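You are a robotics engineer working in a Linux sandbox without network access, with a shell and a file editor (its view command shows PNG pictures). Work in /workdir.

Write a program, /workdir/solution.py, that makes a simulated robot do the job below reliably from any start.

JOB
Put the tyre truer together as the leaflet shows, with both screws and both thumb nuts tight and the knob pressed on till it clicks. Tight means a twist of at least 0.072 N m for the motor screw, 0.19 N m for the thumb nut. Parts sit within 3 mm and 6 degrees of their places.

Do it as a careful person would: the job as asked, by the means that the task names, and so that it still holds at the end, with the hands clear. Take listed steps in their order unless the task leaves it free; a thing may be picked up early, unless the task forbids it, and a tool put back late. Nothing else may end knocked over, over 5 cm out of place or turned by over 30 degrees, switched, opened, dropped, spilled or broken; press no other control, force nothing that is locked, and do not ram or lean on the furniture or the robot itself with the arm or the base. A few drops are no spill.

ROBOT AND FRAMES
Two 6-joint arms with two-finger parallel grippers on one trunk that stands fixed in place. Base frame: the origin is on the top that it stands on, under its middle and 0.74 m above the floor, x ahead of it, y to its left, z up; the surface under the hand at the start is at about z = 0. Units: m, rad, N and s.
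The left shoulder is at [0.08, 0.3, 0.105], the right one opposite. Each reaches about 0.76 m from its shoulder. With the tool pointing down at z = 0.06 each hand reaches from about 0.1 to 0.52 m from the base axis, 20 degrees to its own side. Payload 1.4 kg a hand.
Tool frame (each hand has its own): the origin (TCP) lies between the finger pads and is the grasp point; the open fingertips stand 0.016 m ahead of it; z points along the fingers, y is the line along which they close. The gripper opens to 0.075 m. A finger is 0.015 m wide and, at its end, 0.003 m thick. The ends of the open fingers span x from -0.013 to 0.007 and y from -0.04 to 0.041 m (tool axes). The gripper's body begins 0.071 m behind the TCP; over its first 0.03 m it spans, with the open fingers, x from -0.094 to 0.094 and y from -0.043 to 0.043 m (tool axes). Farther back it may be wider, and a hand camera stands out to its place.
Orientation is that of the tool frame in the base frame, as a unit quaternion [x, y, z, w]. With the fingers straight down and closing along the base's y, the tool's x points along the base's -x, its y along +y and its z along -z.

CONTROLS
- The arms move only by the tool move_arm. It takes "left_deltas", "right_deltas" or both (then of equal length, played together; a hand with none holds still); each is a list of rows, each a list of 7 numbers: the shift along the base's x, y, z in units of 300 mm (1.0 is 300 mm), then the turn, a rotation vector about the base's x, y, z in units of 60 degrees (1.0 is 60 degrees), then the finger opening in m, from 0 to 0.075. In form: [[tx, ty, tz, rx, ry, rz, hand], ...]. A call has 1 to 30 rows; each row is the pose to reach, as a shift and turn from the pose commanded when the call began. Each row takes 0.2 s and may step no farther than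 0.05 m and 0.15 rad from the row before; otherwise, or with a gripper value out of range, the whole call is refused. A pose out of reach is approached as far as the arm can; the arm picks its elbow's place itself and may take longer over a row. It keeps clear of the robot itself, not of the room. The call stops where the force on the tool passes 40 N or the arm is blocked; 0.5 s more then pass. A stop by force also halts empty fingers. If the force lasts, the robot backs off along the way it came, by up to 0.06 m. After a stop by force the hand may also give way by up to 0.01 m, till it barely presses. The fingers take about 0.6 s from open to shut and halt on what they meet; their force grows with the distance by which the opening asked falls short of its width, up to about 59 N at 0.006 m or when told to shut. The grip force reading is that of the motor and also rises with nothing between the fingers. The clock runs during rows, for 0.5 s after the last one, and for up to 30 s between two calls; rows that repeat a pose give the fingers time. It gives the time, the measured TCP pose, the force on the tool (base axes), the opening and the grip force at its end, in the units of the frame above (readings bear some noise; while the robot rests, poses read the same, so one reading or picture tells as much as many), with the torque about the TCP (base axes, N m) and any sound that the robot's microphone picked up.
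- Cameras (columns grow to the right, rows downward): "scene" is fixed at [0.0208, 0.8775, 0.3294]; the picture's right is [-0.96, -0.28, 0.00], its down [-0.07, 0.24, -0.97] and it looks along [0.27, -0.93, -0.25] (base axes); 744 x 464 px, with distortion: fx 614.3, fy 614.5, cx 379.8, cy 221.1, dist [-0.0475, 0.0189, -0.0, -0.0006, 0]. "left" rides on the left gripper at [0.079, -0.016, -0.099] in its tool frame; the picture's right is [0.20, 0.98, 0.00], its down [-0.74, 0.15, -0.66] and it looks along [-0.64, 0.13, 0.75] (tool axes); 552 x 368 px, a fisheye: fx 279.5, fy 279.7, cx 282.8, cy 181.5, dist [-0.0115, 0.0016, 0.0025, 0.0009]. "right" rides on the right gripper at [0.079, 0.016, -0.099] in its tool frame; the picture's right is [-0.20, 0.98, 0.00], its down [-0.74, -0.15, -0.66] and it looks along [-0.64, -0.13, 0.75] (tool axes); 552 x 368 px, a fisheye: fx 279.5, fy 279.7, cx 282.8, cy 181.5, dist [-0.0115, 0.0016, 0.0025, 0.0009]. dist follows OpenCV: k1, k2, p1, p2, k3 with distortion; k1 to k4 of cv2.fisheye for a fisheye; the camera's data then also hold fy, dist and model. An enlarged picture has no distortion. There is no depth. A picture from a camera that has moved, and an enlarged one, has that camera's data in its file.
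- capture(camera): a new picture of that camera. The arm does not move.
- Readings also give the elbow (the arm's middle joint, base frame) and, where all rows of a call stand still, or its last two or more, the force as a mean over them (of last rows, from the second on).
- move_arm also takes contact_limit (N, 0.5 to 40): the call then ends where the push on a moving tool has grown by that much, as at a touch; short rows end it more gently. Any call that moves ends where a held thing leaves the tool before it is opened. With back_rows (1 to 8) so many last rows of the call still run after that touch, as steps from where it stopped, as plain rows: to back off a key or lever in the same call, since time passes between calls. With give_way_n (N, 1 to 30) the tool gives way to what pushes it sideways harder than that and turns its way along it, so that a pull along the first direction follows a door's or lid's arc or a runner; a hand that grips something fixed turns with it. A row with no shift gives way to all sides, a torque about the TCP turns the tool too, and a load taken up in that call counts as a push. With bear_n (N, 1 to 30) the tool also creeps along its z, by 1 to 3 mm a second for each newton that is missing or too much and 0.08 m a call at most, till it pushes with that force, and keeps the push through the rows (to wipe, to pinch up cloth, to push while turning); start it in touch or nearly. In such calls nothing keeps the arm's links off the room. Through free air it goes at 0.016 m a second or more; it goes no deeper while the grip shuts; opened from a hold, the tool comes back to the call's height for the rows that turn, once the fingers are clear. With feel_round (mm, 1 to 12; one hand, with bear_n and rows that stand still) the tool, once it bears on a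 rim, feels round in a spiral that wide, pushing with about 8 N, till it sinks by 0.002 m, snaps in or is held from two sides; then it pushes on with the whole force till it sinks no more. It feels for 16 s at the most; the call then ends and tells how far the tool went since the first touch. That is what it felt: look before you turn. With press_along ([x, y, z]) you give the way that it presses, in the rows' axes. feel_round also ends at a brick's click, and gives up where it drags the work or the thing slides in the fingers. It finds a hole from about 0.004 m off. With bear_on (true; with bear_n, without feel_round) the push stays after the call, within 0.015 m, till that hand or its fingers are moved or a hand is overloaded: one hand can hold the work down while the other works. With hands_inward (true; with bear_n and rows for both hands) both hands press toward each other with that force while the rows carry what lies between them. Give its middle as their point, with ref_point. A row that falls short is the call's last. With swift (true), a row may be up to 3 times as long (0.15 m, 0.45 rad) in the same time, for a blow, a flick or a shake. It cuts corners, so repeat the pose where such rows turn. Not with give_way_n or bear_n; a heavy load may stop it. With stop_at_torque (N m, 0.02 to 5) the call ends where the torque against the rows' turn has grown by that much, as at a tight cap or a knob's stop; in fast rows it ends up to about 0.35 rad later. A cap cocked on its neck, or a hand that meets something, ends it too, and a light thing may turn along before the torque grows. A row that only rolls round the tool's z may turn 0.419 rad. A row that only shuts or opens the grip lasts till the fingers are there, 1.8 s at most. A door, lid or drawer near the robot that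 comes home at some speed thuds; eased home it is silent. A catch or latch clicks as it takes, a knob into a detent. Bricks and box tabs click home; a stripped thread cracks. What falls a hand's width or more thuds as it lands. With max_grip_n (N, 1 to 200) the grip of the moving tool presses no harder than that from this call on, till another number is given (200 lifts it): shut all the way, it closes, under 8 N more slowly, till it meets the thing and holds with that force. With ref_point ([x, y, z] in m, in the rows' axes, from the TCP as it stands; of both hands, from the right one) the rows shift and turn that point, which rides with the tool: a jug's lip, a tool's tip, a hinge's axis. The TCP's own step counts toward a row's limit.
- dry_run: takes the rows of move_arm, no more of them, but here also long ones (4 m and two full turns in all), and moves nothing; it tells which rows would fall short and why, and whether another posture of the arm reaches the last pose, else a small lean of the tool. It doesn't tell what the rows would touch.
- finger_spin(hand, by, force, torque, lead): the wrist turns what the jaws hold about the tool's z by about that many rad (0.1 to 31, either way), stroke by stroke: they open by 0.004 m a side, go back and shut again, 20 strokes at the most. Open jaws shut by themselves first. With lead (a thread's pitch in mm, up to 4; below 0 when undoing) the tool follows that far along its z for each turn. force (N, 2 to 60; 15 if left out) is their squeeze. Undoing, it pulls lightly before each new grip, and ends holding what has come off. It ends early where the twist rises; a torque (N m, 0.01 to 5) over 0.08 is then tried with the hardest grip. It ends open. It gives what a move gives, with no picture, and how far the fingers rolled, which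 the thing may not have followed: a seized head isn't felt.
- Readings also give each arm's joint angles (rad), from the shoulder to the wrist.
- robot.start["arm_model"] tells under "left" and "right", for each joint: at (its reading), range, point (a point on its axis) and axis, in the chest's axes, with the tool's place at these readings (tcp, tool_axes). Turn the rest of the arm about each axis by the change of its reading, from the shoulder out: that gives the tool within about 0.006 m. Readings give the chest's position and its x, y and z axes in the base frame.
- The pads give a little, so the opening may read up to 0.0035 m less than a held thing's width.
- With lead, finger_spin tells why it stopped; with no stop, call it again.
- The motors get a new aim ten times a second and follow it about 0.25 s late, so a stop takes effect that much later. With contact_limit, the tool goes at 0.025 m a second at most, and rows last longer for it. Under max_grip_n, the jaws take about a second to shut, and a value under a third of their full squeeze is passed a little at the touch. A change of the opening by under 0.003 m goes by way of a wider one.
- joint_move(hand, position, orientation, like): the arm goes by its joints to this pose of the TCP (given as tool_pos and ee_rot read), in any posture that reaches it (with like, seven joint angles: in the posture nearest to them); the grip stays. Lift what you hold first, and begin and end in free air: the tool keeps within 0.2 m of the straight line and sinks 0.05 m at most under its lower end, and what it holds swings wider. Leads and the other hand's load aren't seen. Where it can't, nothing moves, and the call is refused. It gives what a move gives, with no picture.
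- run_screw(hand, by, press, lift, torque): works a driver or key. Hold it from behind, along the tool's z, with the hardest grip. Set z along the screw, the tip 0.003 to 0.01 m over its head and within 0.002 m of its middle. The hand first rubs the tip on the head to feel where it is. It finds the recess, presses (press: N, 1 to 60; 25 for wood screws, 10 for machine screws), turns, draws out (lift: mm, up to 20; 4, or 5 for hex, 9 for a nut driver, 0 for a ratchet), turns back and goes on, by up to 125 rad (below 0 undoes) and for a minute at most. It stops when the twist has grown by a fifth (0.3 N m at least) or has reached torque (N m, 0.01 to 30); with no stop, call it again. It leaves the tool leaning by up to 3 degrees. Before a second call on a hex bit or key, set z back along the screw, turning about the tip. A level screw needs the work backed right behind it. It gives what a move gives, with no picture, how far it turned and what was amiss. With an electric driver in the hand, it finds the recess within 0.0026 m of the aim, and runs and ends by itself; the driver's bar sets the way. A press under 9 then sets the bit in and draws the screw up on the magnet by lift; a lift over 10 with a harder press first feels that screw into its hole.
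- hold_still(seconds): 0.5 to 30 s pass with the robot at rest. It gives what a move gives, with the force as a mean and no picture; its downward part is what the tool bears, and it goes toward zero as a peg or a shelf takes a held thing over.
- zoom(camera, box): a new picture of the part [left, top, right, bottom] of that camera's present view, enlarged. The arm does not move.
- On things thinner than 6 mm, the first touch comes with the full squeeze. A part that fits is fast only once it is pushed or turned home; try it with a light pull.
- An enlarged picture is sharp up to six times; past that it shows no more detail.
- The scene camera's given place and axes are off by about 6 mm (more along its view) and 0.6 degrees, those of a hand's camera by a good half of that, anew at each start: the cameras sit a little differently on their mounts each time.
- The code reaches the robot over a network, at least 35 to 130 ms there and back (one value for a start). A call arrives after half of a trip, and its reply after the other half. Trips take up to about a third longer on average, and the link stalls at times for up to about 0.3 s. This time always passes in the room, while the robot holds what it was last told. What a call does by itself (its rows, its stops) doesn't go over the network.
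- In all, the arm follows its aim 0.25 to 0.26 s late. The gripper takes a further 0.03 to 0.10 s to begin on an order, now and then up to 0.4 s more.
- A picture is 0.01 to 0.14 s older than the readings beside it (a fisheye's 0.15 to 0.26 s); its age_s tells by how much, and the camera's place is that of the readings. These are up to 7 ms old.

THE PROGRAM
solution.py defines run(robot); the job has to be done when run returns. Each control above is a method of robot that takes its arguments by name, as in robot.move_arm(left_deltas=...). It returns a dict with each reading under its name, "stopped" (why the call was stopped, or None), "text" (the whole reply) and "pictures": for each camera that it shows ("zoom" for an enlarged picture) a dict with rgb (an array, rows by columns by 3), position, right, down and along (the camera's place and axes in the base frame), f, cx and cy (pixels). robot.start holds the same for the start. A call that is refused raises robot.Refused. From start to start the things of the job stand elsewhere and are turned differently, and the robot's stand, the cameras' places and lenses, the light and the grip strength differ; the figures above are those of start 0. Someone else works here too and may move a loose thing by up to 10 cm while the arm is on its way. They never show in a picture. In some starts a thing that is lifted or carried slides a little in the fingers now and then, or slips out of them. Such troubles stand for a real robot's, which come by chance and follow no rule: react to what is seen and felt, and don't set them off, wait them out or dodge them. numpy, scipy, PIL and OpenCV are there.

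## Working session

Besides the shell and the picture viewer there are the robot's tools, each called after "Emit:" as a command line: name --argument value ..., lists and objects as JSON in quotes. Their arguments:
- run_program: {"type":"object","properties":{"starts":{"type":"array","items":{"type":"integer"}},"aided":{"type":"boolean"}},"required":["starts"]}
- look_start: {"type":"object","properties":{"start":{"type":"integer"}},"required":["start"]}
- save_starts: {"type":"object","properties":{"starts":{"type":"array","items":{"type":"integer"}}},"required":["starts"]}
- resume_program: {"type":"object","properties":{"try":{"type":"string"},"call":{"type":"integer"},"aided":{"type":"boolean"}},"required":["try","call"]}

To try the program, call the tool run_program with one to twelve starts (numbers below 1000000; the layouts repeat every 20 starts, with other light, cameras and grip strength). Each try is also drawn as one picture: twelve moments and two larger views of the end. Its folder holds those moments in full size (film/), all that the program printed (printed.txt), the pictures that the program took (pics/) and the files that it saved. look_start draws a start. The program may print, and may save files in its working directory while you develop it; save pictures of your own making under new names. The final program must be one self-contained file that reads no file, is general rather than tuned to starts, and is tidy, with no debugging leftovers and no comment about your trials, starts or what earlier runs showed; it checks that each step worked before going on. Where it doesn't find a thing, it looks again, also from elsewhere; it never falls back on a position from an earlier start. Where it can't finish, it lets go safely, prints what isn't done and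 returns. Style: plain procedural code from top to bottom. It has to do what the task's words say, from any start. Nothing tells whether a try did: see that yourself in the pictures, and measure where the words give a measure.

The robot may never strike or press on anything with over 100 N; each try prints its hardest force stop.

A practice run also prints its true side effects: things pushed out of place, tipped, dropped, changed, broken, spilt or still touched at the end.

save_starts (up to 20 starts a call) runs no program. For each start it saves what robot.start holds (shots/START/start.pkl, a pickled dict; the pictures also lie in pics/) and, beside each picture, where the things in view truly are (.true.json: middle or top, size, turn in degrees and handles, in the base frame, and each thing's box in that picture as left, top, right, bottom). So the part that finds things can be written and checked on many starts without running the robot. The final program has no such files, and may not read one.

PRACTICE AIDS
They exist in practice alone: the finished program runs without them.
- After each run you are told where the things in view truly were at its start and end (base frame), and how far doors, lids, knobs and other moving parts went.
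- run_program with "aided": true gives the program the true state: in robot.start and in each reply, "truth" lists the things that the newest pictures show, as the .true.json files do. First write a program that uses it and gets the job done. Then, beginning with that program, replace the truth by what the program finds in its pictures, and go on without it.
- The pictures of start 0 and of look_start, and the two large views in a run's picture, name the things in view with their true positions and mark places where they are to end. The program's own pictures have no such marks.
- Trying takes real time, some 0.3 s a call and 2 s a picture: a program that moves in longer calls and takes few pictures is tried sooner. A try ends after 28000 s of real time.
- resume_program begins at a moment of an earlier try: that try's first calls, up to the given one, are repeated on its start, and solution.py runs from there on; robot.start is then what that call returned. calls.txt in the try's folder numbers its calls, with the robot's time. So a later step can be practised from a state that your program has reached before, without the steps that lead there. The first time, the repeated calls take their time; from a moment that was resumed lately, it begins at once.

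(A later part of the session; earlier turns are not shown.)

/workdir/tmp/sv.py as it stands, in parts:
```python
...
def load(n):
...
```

View /workdir/tmp/a.png

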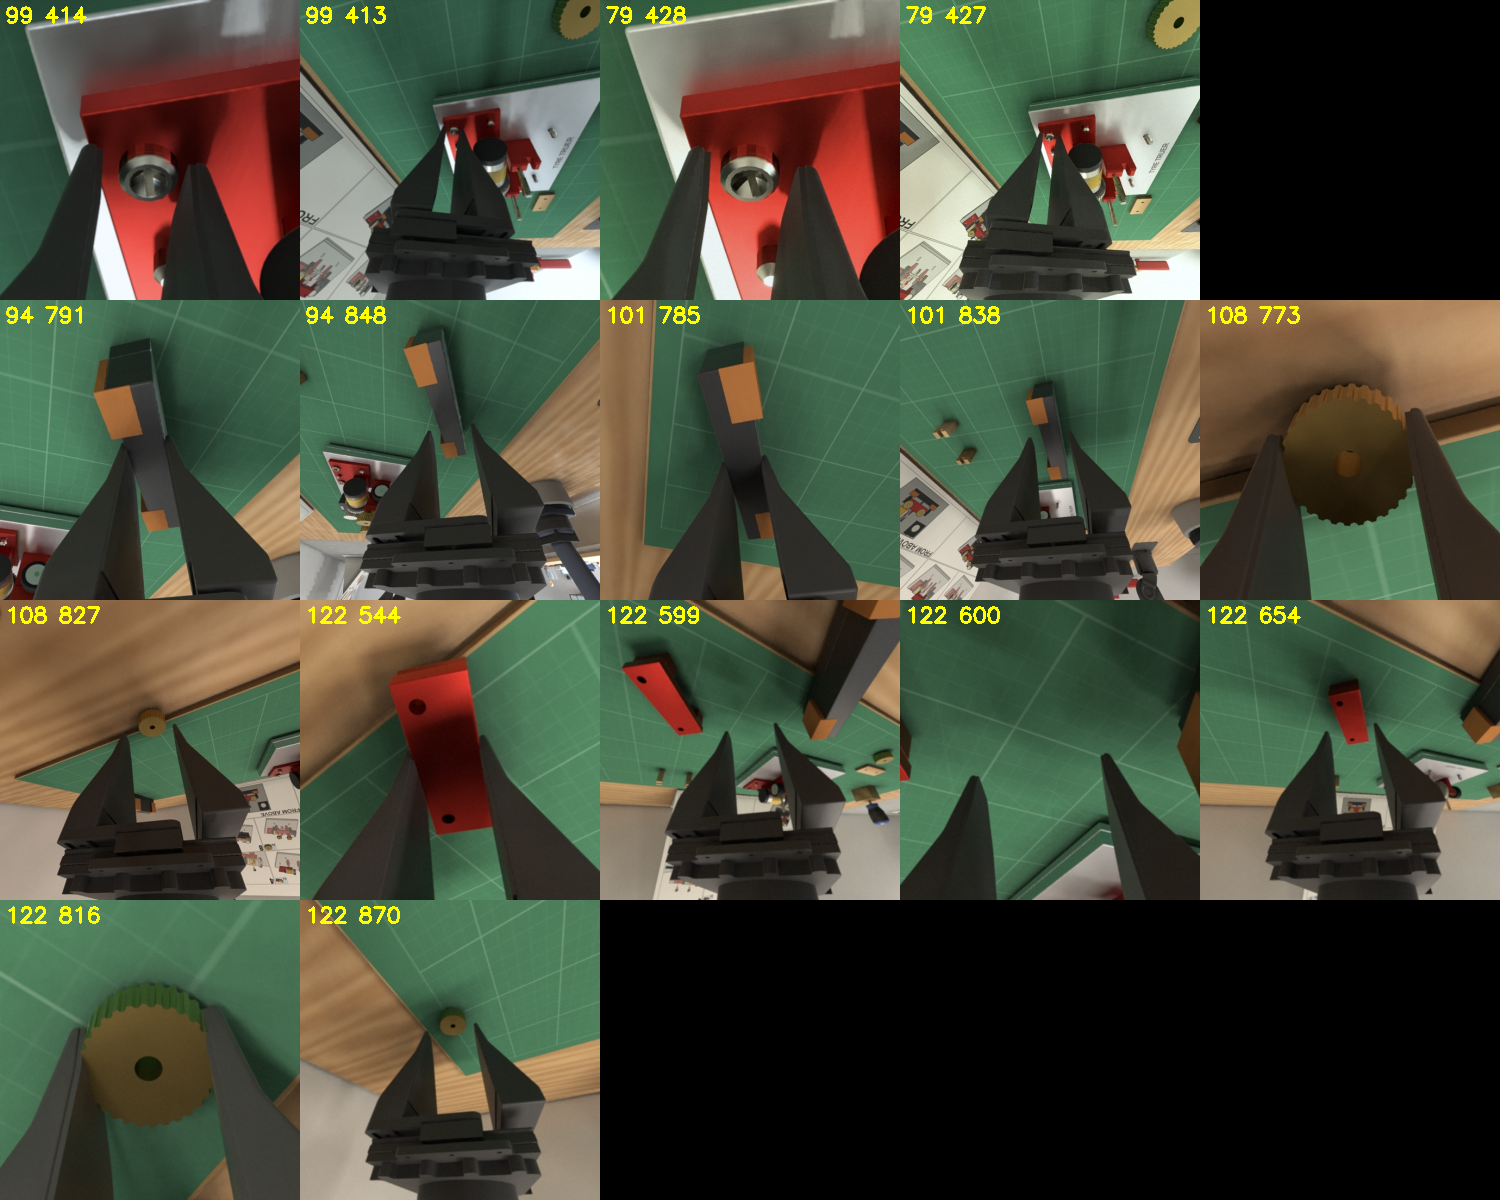

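Emit:
run_program --starts '[111,112,113,114,115,116,118,119,120,123,124,128]'

```text
start 111: the program ran to its end; ended at 885 s after 548 calls; force stops 0; side effects: none; picture: runs/047_start111/film.png
truly, at the start (base frame, m): truer motor middle [0.402, 0.222, 0.027], turned -4.0 degrees; wheel spindle middle [0.383, -0.226, 0.021], turned -46.0 degrees; spindle clamp middle [0.285, -0.253, 0.016], turned -63.0 degrees; abrasive block middle [0.506, -0.254, 0.025], turned -76.0 degrees; motor screw middle [0.386, 0.269, 0.014], turned -155.0 degrees; motor screw middle [0.268, 0.004, 0.014], turned 133.0 degrees; thumb nut middle [0.395, -0.334, 0.013], turned 95.0 degrees; thumb nut middle [0.262, 0.071, 0.013], turned 165.0 degrees; speed knob middle [0.244, 0.151, 0.014], turned 46.0 degrees; stubby screwdriver middle [0.389, 0.371, 0.054], turned 76.0 degrees; truer bed middle [0.378, 0.075, 0.043], turned -90.0 degrees; truer work board middle [0.37, 0.075, 0.02], turned -90.0 degrees; truer leaflet middle [0.647, 0.06, 0.133], turned -89.0 degrees
truly, at the end (base frame, m): truer motor middle [0.411, 0.041, 0.043], turned -89.0 degrees; wheel spindle middle [0.386, -0.224, 0.021], turned -46.0 degrees; spindle clamp middle [0.285, -0.253, 0.016], turned -63.0 degrees; abrasive block middle [0.506, -0.254, 0.025], turned -76.0 degrees; motor screw middle [0.43, 0.057, 0.023], turned -41.0 degrees; motor screw middle [0.25, 0.053, 0.01], turned -167.0 degrees; thumb nut middle [0.395, -0.334, 0.013], turned 95.0 degrees; thumb nut middle [0.262, 0.071, 0.013], turned 165.0 degrees; speed knob middle [0.417, 0.132, 0.05], turned 91.0 degrees; stubby screwdriver middle [0.388, 0.371, 0.054], turned 53.0 degrees; truer work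 board middle [0.37, 0.075, 0.02], turned -90.0 degrees; truer bed middle [0.378, 0.075, 0.043], turned -90.0 degrees
Setback with the screw: the screw is not where it was.
The screw is tight at about 0.18 N m.
Setback with the screw: no hand can bring the screw to its place.
Setback with the screw: no hand can bring the screw to its place.
Setback with the screw: no hand can bring the screw to its place.
Setback with the screw: no hand can bring the screw to its place.
Setback with the screw: no hand can bring the screw to its place.
Setback with the screw: no hand can bring the screw to its place.
Not done: screw, spindle, clamp, nut, nut, block (no hand can bring the screw to its place).

start 112: the program ran to its end; ended at 1436 s after 780 calls; force stops 0; side effects: none; picture: runs/047_start112/film.png
truly, at the start (base frame, m): truer motor middle [0.222, 0.071, 0.027], turned -136.0 degrees; wheel spindle middle [0.485, -0.228, 0.021], turned 104.0 degrees; spindle clamp middle [0.211, -0.165, 0.013], turned -170.0 degrees; abrasive block middle [0.396, -0.403, 0.025], turned -173.0 degrees; motor screw middle [0.318, 0.256, 0.014], turned -86.0 degrees; motor screw middle [0.474, 0.174, 0.014], turned 98.0 degrees; thumb nut middle [0.228, -0.263, 0.013], turned 111.0 degrees; thumb nut middle [0.26, -0.065, 0.013], turned -118.0 degrees; speed knob middle [0.322, 0.185, 0.014], turned 127.0 degrees; stubby screwdriver middle [0.389, 0.271, 0.054], turned 76.0 degrees; truer bed middle [0.378, -0.025, 0.043], turned -90.0 degrees; truer work board middle [0.37, -0.025, 0.02], turned -90.0 degrees; truer leaflet middle [0.642, -0.025, 0.133], turned -90.0 degrees
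truly, at the end (base frame, m): truer motor middle [0.41, -0.057, 0.043], turned -90.0 degrees; wheel spindle middle [0.366, -0.024, 0.048], turned 89.0 degrees; spindle clamp middle [0.371, -0.024, 0.063], turned -91.0 degrees; abrasive block middle [0.342, -0.023, 0.041], turned -91.0 degrees; motor screw middle [0.428, -0.082, 0.023], turned 85.0 degrees; motor screw middle [0.429, -0.042, 0.023], turned -107.0 degrees; thumb nut middle [0.376, -0.049, 0.08], turned 169.0 degrees; thumb nut middle [0.376, 0.002, 0.08], turned -162.0 degrees; speed knob middle [0.417, 0.033, 0.05], turned 66.0 degrees; stubby screwdriver middle [0.387, 0.271, 0.054], turned 23.0 degrees; red tape gun middle [0.199, 0.792, 0.029], turned 2.0 degrees; truer work board middle [0.37, -0.025, 0.02], turned -90.0 degrees; truer bed middle [0.377, -0.024, 0.043], turned -91.0 degrees
The screw is tight at about 0.25 N m.
The screw is tight at about 0.23 N m.
The nut is tight at about 0.43 N m.
The nut is tight at about 0.41 N m.

start 113: the program ran to its end; ended at 2258 s after 1316 calls; force stops 0; side effects: none; picture: runs/047_start113/film.png
truly, at the start (base frame, m): truer motor middle [0.217, 0.25, 0.027], turned 30.0 degrees; wheel spindle middle [0.25, -0.383, 0.021], turned -92.0 degrees; spindle clamp middle [0.259, -0.245, 0.016], turned -90.0 degrees; abrasive block middle [0.324, -0.492, 0.025], turned -129.0 degrees; motor screw middle [0.464, 0.111, 0.014], turned -5.0 degrees; thumb nut middle [0.347, -0.405, 0.013], turned 49.0 degrees; thumb nut middle [0.146, 0.028, 0.009], turned -41.0 degrees; speed knob middle [0.165, -0.148, 0.014], turned 84.0 degrees; stubby screwdriver middle [0.339, 0.221, 0.054], turned 76.0 degrees; truer bed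 middle [0.328, -0.075, 0.043], turned -90.0 degrees; truer work board middle [0.32, -0.075, 0.02], turned -90.0 degrees; truer leaflet middle [0.595, -0.101, 0.133], turned -91.0 degrees
truly, at the end (base frame, m): truer motor middle [0.36, -0.108, 0.043], turned -89.0 degrees; wheel spindle middle [0.316, -0.075, 0.048], turned -90.0 degrees; spindle clamp middle [0.321, -0.075, 0.064], turned -90.0 degrees; abrasive block middle [0.324, -0.492, 0.025], turned -129.0 degrees; motor screw middle [0.379, -0.133, 0.023], turned -86.0 degrees; motor screw middle [0.379, -0.093, 0.023], turned -73.0 degrees; thumb nut middle [0.326, -0.049, 0.08], turned 140.0 degrees; thumb nut middle [0.137, 0.015, 0.012], turned -53.0 degrees; speed knob middle [0.366, -0.018, 0.05], turned 80.0 degrees; stubby screwdriver middle [0.337, 0.221, 0.054], turned 23.0 degrees; truer bed middle [0.327, -0.075, 0.043], turned -90.0 degrees; truer work board middle [0.32, -0.075, 0.02], turned -90.0 degrees; red tape gun middle [0.149, 0.742, 0.029], turned 2.0 degrees
Setback with the knob: the knob is not where it was.
The screw is tight at about 0.22 N m.
The screw is tight at about 0.21 N m.
The nut is tight at about 0.39 N m.
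Setback with the nut: the nut slipped in the fingers.
Setback with the nut: the nut is not where it was.
Setback with the nut: the nut is not where it was.
Setback with the nut: the nut is not where it was.
Setback with the nut: the nut is not where it was.
Setback with the nut: the nut is not where it was.
Not done: nut, block (the nut is not where it was).

start 114: the program ran to its end; ended at 1406 s after 782 calls; force stops 0; side effects: none; picture: runs/047_start114/film.png
truly, at the start (base frame, m): truer motor middle [0.333, 0.23, 0.027], turned -101.0 degrees; wheel spindle middle [0.34, -0.14, 0.021], turned 178.0 degrees; spindle clamp middle [0.258, -0.318, 0.016], turned 84.0 degrees; abrasive block middle [0.404, -0.368, 0.025], turned 43.0 degrees; motor screw middle [0.298, 0.156, 0.014], turned -111.0 degrees; thumb nut middle [0.286, -0.257, 0.013], turned 5.0 degrees; thumb nut middle [0.115, 0.058, 0.007], turned -11.0 degrees; speed knob middle [0.416, 0.306, 0.014], turned -177.0 degrees; stubby screwdriver middle [0.339, 0.321, 0.054], turned 76.0 degrees; truer bed middle [0.328, 0.025, 0.043], turned -90.0 degrees; truer work board middle [0.32, 0.025, 0.02], turned -90.0 degrees; truer leaflet middle [0.592, 0.025, 0.133], turned -90.0 degrees
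truly, at the end (base frame, m): truer motor middle [0.358, -0.009, 0.043], turned -92.0 degrees; wheel spindle middle [0.317, 0.027, 0.048], turned 86.0 degrees; spindle clamp middle [0.321, 0.026, 0.063], turned -93.0 degrees; abrasive block middle [0.292, 0.028, 0.041], turned -94.0 degrees; motor screw middle [0.378, 0.005, 0.023], turned 48.0 degrees; thumb nut middle [0.325, 0.0, 0.08], turned -1.0 degrees; thumb nut middle [0.328, 0.052, 0.08], turned 94.0 degrees; speed knob middle [0.37, 0.081, 0.05], turned 44.0 degrees; stubby screwdriver middle [0.338, 0.321, 0.054], turned 23.0 degrees; truer work board middle [0.32, 0.025, 0.02], turned -90.0 degrees; truer bed middle [0.328, 0.026, 0.043], turned -94.0 degrees
The screw is tight at about 0.21 N m.
The screw is tight at about 0.21 N m.
The nut is tight at about 0.41 N m.
The nut is tight at about 0.45 N m.

start 115: the program ran to its end; ended at 1428 s after 751 calls; force stops 0; side effects: none; picture: runs/047_start115/film.png
truly, at the start (base frame, m): truer motor middle [0.291, 0.284, 0.027], turned -133.0 degrees; wheel spindle middle [0.383, -0.402, 0.021], turned 74.0 degrees; spindle clamp middle [0.261, -0.036, 0.016], turned -119.0 degrees; abrasive block middle [0.353, -0.306, 0.025], turned 159.0 degrees; motor screw middle [0.241, -0.197, 0.014], turned 30.0 degrees; thumb nut middle [0.465, -0.281, 0.013], turned -169.0 degrees; thumb nut middle [0.342, -0.159, 0.013], turned 92.0 degrees; speed knob middle [0.496, 0.221, 0.014], turned 13.0 degrees; stubby screwdriver middle [0.389, 0.271, 0.054], turned 76.0 degrees; truer bed middle [0.378, -0.025, 0.043], turned -90.0 degrees; truer work board middle [0.37, -0.025, 0.02], turned -90.0 degrees; truer leaflet middle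 [0.642, -0.025, 0.133], turned -90.0 degrees
truly, at the end (base frame, m): truer motor middle [0.41, -0.058, 0.043], turned -88.0 degrees; wheel spindle middle [0.366, -0.025, 0.048], turned 90.0 degrees; spindle clamp middle [0.37, -0.025, 0.063], turned -90.0 degrees; abrasive block middle [0.342, -0.025, 0.041], turned -90.0 degrees; motor screw middle [0.429, -0.082, 0.023], turned -78.0 degrees; motor screw middle [0.429, -0.042, 0.023], turned 1.0 degrees; thumb nut middle [0.376, 0.002, 0.08], turned -168.0 degrees; thumb nut middle [0.376, -0.05, 0.08], turned -15.0 degrees; speed knob middle [0.416, 0.033, 0.05], turned 28.0 degrees; stubby screwdriver middle [0.387, 0.271, 0.054], turned 23.0 degrees; red tape gun middle [0.199, 0.792, 0.029], turned 2.0 degrees; truer work board middle [0.37, -0.025, 0.02], turned -90.0 degrees; truer bed middle [0.377, -0.024, 0.043], turned -90.0 degrees
The screw is tight at about 0.21 N m.
The screw is tight at about 0.20 N m.
The nut is tight at about 0.31 N m.
The nut is tight at about 0.34 N m.

start 116: the program ran to its end; ended at 1347 s after 740 calls; force stops 0; side effects: none; picture: runs/047_start116/film.png
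truly, at the start (base frame, m): truer motor middle [0.2, 0.018, 0.027], turned -78.0 degrees; wheel spindle middle [0.47, -0.225, 0.021], turned 143.0 degrees; spindle clamp middle [0.19, -0.109, 0.01], turned -87.0 degrees; abrasive block middle [0.455, -0.333, 0.025], turned 53.0 degrees; motor screw middle [0.307, 0.241, 0.014], turned -106.0 degrees; motor screw middle [0.515, -0.077, 0.014], turned -119.0 degrees; thumb nut middle [0.249, -0.319, 0.013], turned 46.0 degrees; thumb nut middle [0.28, -0.246, 0.013], turned -170.0 degrees; speed knob middle [0.45, 0.208, 0.014], turned 12.0 degrees; stubby screwdriver middle [0.389, 0.221, 0.054], turned 76.0 degrees; truer bed middle [0.378, -0.075, 0.043], turned -90.0 degrees; truer work board middle [0.37, -0.075, 0.02], turned -90.0 degrees; truer leaflet middle [0.642, -0.075, 0.133], turned -90.0 degrees
truly, at the end (base frame, m): truer motor middle [0.41, -0.108, 0.043], turned -88.0 degrees; wheel spindle middle [0.367, -0.075, 0.048], turned 91.0 degrees; spindle clamp middle [0.371, -0.075, 0.063], turned -89.0 degrees; abrasive block middle [0.341, -0.076, 0.041], turned -89.0 degrees; motor screw middle [0.43, -0.133, 0.023], turned 98.0 degrees; motor screw middle [0.429, -0.093, 0.023], turned -120.0 degrees; thumb nut middle [0.376, -0.049, 0.08], turned 36.0 degrees; thumb nut middle [0.376, -0.101, 0.08], turned -65.0 degrees; speed knob middle [0.416, -0.018, 0.05], turned 162.0 degrees; stubby screwdriver middle [0.387, 0.221, 0.054], turned 23.0 degrees; truer bed middle [0.377, -0.075, 0.043], turned -89.0 degrees; truer work board middle [0.37, -0.075, 0.02], turned -90.0 degrees; red tape gun middle [0.199, 0.742, 0.029], turned 2.0 degrees
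The screw is tight at about 0.16 N m.
The screw is tight at about 0.18 N m.
The nut is tight at about 0.34 N m.
The nut is tight at about 0.31 N m.

start 118: the program ran to its end; ended at 1449 s after 780 calls; force stops 0; side effects: none; picture: runs/047_start118/film.png
truly, at the start (base frame, m): truer motor middle [0.222, 0.086, 0.027], turned -5.0 degrees; wheel spindle middle [0.367, -0.393, 0.021], turned 22.0 degrees; spindle clamp middle [0.218, -0.176, 0.013], turned -160.0 degrees; abrasive block middle [0.275, -0.327, 0.025], turned 96.0 degrees; motor screw middle [0.352, 0.086, 0.014], turned -12.0 degrees; motor screw middle [0.198, -0.053, 0.008], turned -1.0 degrees; thumb nut middle [0.365, 0.13, 0.013], turned -162.0 degrees; thumb nut middle [0.242, -0.245, 0.013], turned 178.0 degrees; speed knob middle [0.267, 0.157, 0.014], turned 57.0 degrees; stubby screwdriver middle [0.388, 0.271, 0.054], turned 64.0 degrees; truer bed middle [0.378, -0.025, 0.043], turned -90.0 degrees; truer work board middle [0.37, -0.025, 0.02], turned -90.0 degrees; truer leaflet middle [0.642, -0.025, 0.133], turned -90.0 degrees
truly, at the end (base frame, m): truer motor middle [0.411, -0.058, 0.043], turned -88.0 degrees; wheel spindle middle [0.367, -0.025, 0.048], turned 90.0 degrees; spindle clamp middle [0.371, -0.025, 0.063], turned -90.0 degrees; abrasive block middle [0.342, -0.025, 0.041], turned -90.0 degrees; motor screw middle [0.43, -0.042, 0.023], turned 72.0 degrees; motor screw middle [0.43, -0.082, 0.023], turned -107.0 degrees; thumb nut middle [0.377, -0.051, 0.08], turned 155.0 degrees; thumb nut middle [0.377, 0.001, 0.08], turned -63.0 degrees; speed knob middle [0.417, 0.033, 0.05], turned 133.0 degrees; stubby screwdriver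 middle [0.387, 0.272, 0.054], turned 24.0 degrees; red tape gun middle [0.199, 0.792, 0.029], turned 2.0 degrees; truer work board middle [0.37, -0.025, 0.02], turned -90.0 degrees
The screw is tight at about 0.21 N m.
The screw is tight at about 0.21 N m.
The nut is tight at about 0.35 N m.
The nut is tight at about 0.29 N m.

start 119: the program ran to its end; ended at 1401 s after 765 calls; force stops 0; side effects: none; picture: runs/047_start119/film.png
truly, at the start (base frame, m): truer motor middle [0.434, 0.184, 0.027], turned -16.0 degrees; wheel spindle middle [0.412, -0.225, 0.021], turned 32.0 degrees; spindle clamp middle [0.228, -0.041, 0.016], turned 94.0 degrees; abrasive block middle [0.172, -0.213, 0.025], turned -95.0 degrees; motor screw middle [0.205, -0.1, 0.014], turned -6.0 degrees; motor screw middle [0.148, -0.103, 0.008], turned 172.0 degrees; thumb nut middle [0.335, -0.211, 0.013], turned 113.0 degrees; thumb nut middle [0.294, -0.096, 0.013], turned -178.0 degrees; speed knob middle [0.446, 0.031, 0.014], turned 171.0 degrees; stubby screwdriver middle [0.339, 0.321, 0.054], turned 76.0 degrees; truer bed middle [0.328, 0.025, 0.043], turned -90.0 degrees; truer work board middle [0.32, 0.025, 0.02], turned -90.0 degrees; truer leaflet middle [0.592, 0.025, 0.133], turned -90.0 degrees
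truly, at the end (base frame, m): truer motor middle [0.359, -0.008, 0.043], turned -89.0 degrees; wheel spindle middle [0.316, 0.025, 0.048], turned 90.0 degrees; spindle clamp middle [0.321, 0.025, 0.063], turned -91.0 degrees; abrasive block middle [0.291, 0.026, 0.041], turned -90.0 degrees; motor screw middle [0.379, 0.007, 0.023], turned 157.0 degrees; motor screw middle [0.378, -0.033, 0.023], turned 58.0 degrees; thumb nut middle [0.326, 0.052, 0.08], turned -112.0 degrees; thumb nut middle [0.326, 0.0, 0.08], turned 151.0 degrees; speed knob middle [0.367, 0.082, 0.05], turned 37.0 degrees; stubby screwdriver middle [0.337, 0.321, 0.054], turned 23.0 degrees; truer work board middle [0.32, 0.025, 0.02], turned -90.0 degrees; truer bed middle [0.327, 0.026, 0.043], turned -91.0 degrees
The screw is tight at about 0.19 N m.
The screw is tight at about 0.22 N m.
The nut is tight at about 0.34 N m.
The nut is tight at about 0.42 N m.

start 120: the program ran to its end; ended at 1416 s after 786 calls; force stops 0; side effects: none; picture: runs/047_start120/film.png
truly, at the start (base frame, m): truer motor middle [0.389, 0.254, 0.027], turned 161.0 degrees; wheel spindle middle [0.475, -0.292, 0.021], turned -177.0 degrees; spindle clamp middle [0.195, 0.158, 0.013], turned 172.0 degrees; abrasive block middle [0.274, -0.212, 0.025], turned -9.0 degrees; motor screw middle [0.464, 0.151, 0.014], turned 57.0 degrees; motor screw middle [0.291, 0.353, 0.014], turned 135.0 degrees; thumb nut middle [0.357, -0.308, 0.013], turned -19.0 degrees; thumb nut middle [0.458, -0.184, 0.013], turned -9.0 degrees; speed knob middle [0.255, 0.203, 0.014], turned -146.0 degrees; stubby screwdriver middle [0.389, 0.371, 0.054], turned 76.0 degrees; truer bed middle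 [0.378, 0.075, 0.043], turned -90.0 degrees; truer work board middle [0.37, 0.075, 0.02], turned -90.0 degrees; truer leaflet middle [0.645, 0.058, 0.133], turned -91.0 degrees
truly, at the end (base frame, m): truer motor middle [0.409, 0.041, 0.043], turned -89.0 degrees; wheel spindle middle [0.366, 0.075, 0.048], turned 89.0 degrees; spindle clamp middle [0.371, 0.075, 0.063], turned -91.0 degrees; abrasive block middle [0.341, 0.075, 0.041], turned -90.0 degrees; motor screw middle [0.429, 0.056, 0.023], turned -54.0 degrees; motor screw middle [0.428, 0.016, 0.023], turned 113.0 degrees; thumb nut middle [0.376, 0.101, 0.08], turned -21.0 degrees; thumb nut middle [0.375, 0.049, 0.08], turned -10.0 degrees; speed knob middle [0.416, 0.132, 0.05], turned -72.0 degrees; stubby screwdriver middle [0.387, 0.371, 0.054], turned 23.0 degrees; truer work board middle [0.37, 0.075, 0.02], turned -90.0 degrees; truer bed middle [0.377, 0.075, 0.043], turned -91.0 degrees
The screw is tight at about 0.21 N m.
The screw is tight at about 0.21 N m.
The nut is tight at about 0.28 N m.
The nut is tight at about 0.29 N m.

start 123: the program ran to its end; ended at 1623 s after 904 calls; force stops 0; side effects: none; picture: runs/047_start123/film.png
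truly, at the start (base frame, m): truer motor middle [0.284, 0.218, 0.027], turned -28.0 degrees; wheel spindle middle [0.483, -0.254, 0.021], turned 49.0 degrees; spindle clamp middle [0.27, -0.246, 0.016], turned -33.0 degrees; abrasive block middle [0.459, -0.383, 0.025], turned 68.0 degrees; motor screw middle [0.375, 0.114, 0.014], turned 92.0 degrees; motor screw middle [0.52, 0.145, 0.014], turned 63.0 degrees; thumb nut middle [0.234, -0.137, 0.013], turned 95.0 degrees; thumb nut middle [0.504, -0.014, 0.013], turned 73.0 degrees; speed knob middle [0.221, 0.142, 0.014], turned 84.0 degrees; stubby screwdriver middle [0.388, 0.271, 0.054], turned 64.0 degrees; truer bed middle [0.378, -0.025, 0.043], turned -90.0 degrees; truer work board middle [0.37, -0.025, 0.02], turned -90.0 degrees; truer leaflet middle [0.642, -0.025, 0.133], turned -90.0 degrees
truly, at the end (base frame, m): truer motor middle [0.408, -0.058, 0.043], turned -90.0 degrees; wheel spindle middle [0.366, -0.023, 0.048], turned 88.0 degrees; spindle clamp middle [0.37, -0.023, 0.063], turned -92.0 degrees; abrasive block middle [0.341, -0.023, 0.041], turned -92.0 degrees; motor screw middle [0.428, -0.043, 0.023], turned 108.0 degrees; motor screw middle [0.426, -0.083, 0.023], turned -127.0 degrees; thumb nut middle [0.374, -0.049, 0.08], turned 60.0 degrees; thumb nut middle [0.376, 0.003, 0.08], turned 57.0 degrees; speed knob middle [0.417, 0.033, 0.05], turned -70.0 degrees; stubby screwdriver middle [0.387, 0.272, 0.054], turned 24.0 degrees; red tape gun middle [0.199, 0.792, 0.029], turned 2.0 degrees; truer bed middle [0.376, -0.023, 0.043], turned -92.0 degrees
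The screw is tight at about 0.40 N m.
The screw is tight at about 0.19 N m.
Setback with the clamp: the clamp slipped in the fingers.
Setback with the nut: the nut slipped in the fingers.
The nut is tight at about 0.28 N m.
The nut is tight at about 0.41 N m.

start 124: the program ran to its end; ended at 1541 s after 888 calls; force stops 0; side effects: none; picture: runs/047_start124/film.png
truly, at the start (base frame, m): truer motor middle [0.449, 0.046, 0.027], turned -132.0 degrees; wheel spindle middle [0.433, -0.27, 0.021], turned -117.0 degrees; spindle clamp middle [0.233, -0.396, 0.016], turned -137.0 degrees; abrasive block middle [0.462, -0.471, 0.025], turned 71.0 degrees; motor screw middle [0.247, 0.058, 0.014], turned 121.0 degrees; motor screw middle [0.345, 0.048, 0.014], turned 99.0 degrees; thumb nut middle [0.375, -0.004, 0.013], turned -27.0 degrees; thumb nut middle [0.354, -0.262, 0.013], turned 125.0 degrees; speed knob middle [0.377, 0.044, 0.014], turned 76.0 degrees; stubby screwdriver middle [0.389, 0.171, 0.054], turned 76.0 degrees; truer bed middle [0.378, -0.125, 0.043], turned -90.0 degrees; truer work board middle [0.37, -0.125, 0.02], turned -90.0 degrees; truer leaflet middle [0.642, -0.125, 0.133], turned -90.0 degrees; red tape gun middle [0.199, 0.692, 0.029], turned 2.0 degrees
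truly, at the end (base frame, m): truer motor middle [0.41, -0.159, 0.043], turned -89.0 degrees; wheel spindle middle [0.366, -0.126, 0.048], turned -90.0 degrees; spindle clamp middle [0.371, -0.125, 0.063], turned -90.0 degrees; abrasive block middle [0.341, -0.125, 0.041], turned -90.0 degrees; motor screw middle [0.429, -0.143, 0.023], turned 73.0 degrees; motor screw middle [0.429, -0.183, 0.023], turned -167.0 degrees; thumb nut middle [0.376, -0.151, 0.08], turned 104.0 degrees; thumb nut middle [0.376, -0.099, 0.08], turned 15.0 degrees; speed knob middle [0.416, -0.068, 0.05], turned 61.0 degrees; stubby screwdriver middle [0.388, 0.171, 0.054], turned 23.0 degrees; truer bed middle [0.377, -0.125, 0.043], turned -90.0 degrees; truer work board middle [0.37, -0.125, 0.02], turned -90.0 degrees; red tape gun middle [0.199, 0.692, 0.029], turned 2.0 degrees
The screw is tight at about 0.23 N m.
The screw is tight at about 0.20 N m.
The nut is tight at about 0.52 N m.
The nut is tight at about 0.50 N m.
Setback with the block: the block is not where it was.

start 128: the program ran to its end; ended at 1508 s after 872 calls; force stops 0; side effects: none; picture: runs/047_start128/film.png
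truly, at the start (base frame, m): truer motor middle [0.223, 0.22, 0.027], turned 156.0 degrees; wheel spindle middle [0.477, -0.19, 0.021], turned -152.0 degrees; spindle clamp middle [0.37, -0.215, 0.016], turned 60.0 degrees; abrasive block middle [0.463, -0.326, 0.025], turned 2.0 degrees; motor screw middle [0.319, 0.348, 0.014], turned 174.0 degrees; motor screw middle [0.255, 0.137, 0.014], turned -104.0 degrees; thumb nut middle [0.197, -0.175, 0.009], turned 122.0 degrees; thumb nut middle [0.219, 0.048, 0.013], turned -61.0 degrees; speed knob middle [0.255, 0.34, 0.014], turned -112.0 degrees; stubby screwdriver middle [0.389, 0.321, 0.054], turned 76.0 degrees; truer bed middle [0.378, 0.025, 0.043], turned -90.0 degrees; truer work board middle [0.37, 0.025, 0.02], turned -90.0 degrees; truer leaflet middle [0.642, 0.025, 0.133], turned -90.0 degrees
truly, at the end (base frame, m): truer motor middle [0.41, -0.011, 0.043], turned -92.0 degrees; wheel spindle middle [0.368, 0.024, 0.048], turned 88.0 degrees; spindle clamp middle [0.372, 0.024, 0.063], turned -92.0 degrees; abrasive block middle [0.343, 0.025, 0.041], turned -92.0 degrees; motor screw middle [0.428, -0.036, 0.023], turned -44.0 degrees; motor screw middle [0.43, 0.004, 0.023], turned -177.0 degrees; thumb nut middle [0.377, -0.002, 0.08], turned 36.0 degrees; thumb nut middle [0.378, 0.05, 0.08], turned -80.0 degrees; speed knob middle [0.419, 0.079, 0.05], turned -39.0 degrees; stubby screwdriver middle [0.388, 0.321, 0.054], turned 23.0 degrees; truer work board middle [0.37, 0.025, 0.02], turned -90.0 degrees; red tape gun middle [0.199, 0.842, 0.029], turned 2.0 degrees; truer bed middle [0.378, 0.024, 0.043], turned -92.0 degrees
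The screw is tight at about 0.23 N m.
The screw is tight at about 0.21 N m.
The nut is tight at about 0.30 N m.
The nut is tight at about 0.40 N m.
```

```bash
cd /workdir
python - <<'EOF'
import glob,cv2,numpy as np,os,json
def files(run): return sorted(glob.glob(f'runs/{run}/pics/*_zoom.json'),key=lambda p:int(os.path.basename(p).split('_')[0]))
def im(p,t):
    a=cv2.resize(cv2.imread(p.replace('.json','.png')),(375,375),interpolation=cv2.INTER_AREA); cv2.putText(a,t+' '+os.path.basename(p).split('_')[0],(5,22),0,0.7,(0,255,255),2); return a
ims=[]
F=files('047_start113'); J=[json.load(open(p)) for p in F]
ks=[k for k,j in enumerate(J) if j['f']>400][-6:]
ims+=[im(F[k],'113') for k in (ks[0],ks[1],ks[1]-1,ks[-1])]
F=files('047_start111'); J=[json.load(open(p)) for p in F]
sc=[]
for k,j in enumerate(J[-22:]):
    R=np.array([j['right'],j['down'],j['along']]); c=R@(np.array([0.25,0.053,0.01])-j['position']); uv=c[:2]/c[2]*j['f']+[j['cx'],j['cy']]
    if c[2]>0 and 60<uv[0]<490 and 60<uv[1]<290: sc.append((c[2],len(J)-22+k,uv))
for d,k,uv in sorted(sc)[:4]:
    a=cv2.imread(F[k].replace('.json','.png')); u,v=uv.astype(int); ims.append(cv2.resize(a[v-60:v+60,u-60:u+60],(375,375),interpolation=cv2.INTER_CUBIC))
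while len(ims)%4: ims.append(ims[0]*0)
cv2.imwrite('tmp/a.png',np.vstack([np.hstack(ims[i:i+4]) for i in range(0,len(ims),4)]))
EOF
tail -1 runs/047_start111/calls.txt; tail -1 runs/047_start113/calls.txt
```

```text
548 884.8 s move_arm
1316 2257.9 s move_arm
```

View /workdir/tmp/a.png

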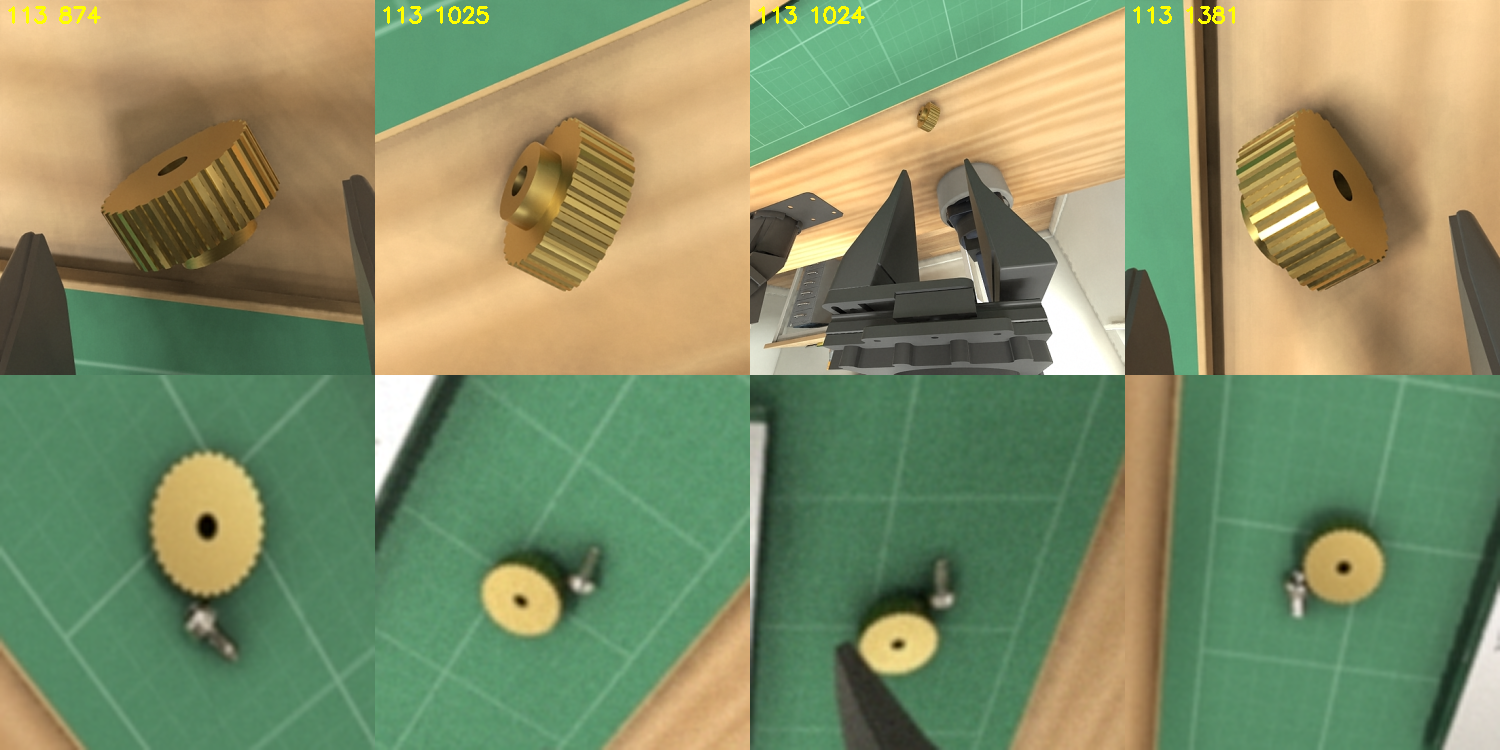

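```bash
cd /workdir; ls; wc -l mod/*.py solution.py; cmp solution.py tmp/final_046.py && echo same
```

```text
build.py
data
exp
final.py
lib.py
mod
mod_v1
mod_v2
mod_v3
mod_v4
mod_v5
mod_v6
mod_v7
mod_v8
pics
runs
shots
solution.py
src
start0
tmp
   139 mod/a_geom.py
   348 mod/b_see.py
   242 mod/c_arm.py
    71 mod/d_parts.py
   266 mod/e_find.py
   210 mod/f_plan.py
   138 mod/g_move.py
   530 mod/h_work.py
  1910 solution.py
  3854 total
same
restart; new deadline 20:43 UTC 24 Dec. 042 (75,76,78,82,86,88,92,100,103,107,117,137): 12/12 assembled
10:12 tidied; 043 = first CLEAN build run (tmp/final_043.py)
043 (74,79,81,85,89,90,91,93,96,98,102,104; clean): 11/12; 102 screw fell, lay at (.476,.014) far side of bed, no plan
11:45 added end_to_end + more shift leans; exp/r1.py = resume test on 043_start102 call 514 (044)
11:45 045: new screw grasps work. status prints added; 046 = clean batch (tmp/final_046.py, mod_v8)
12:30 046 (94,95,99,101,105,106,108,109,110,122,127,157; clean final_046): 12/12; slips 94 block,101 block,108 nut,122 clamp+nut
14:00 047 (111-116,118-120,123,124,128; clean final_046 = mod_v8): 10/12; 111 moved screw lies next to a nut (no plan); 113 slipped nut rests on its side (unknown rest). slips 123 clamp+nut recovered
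```

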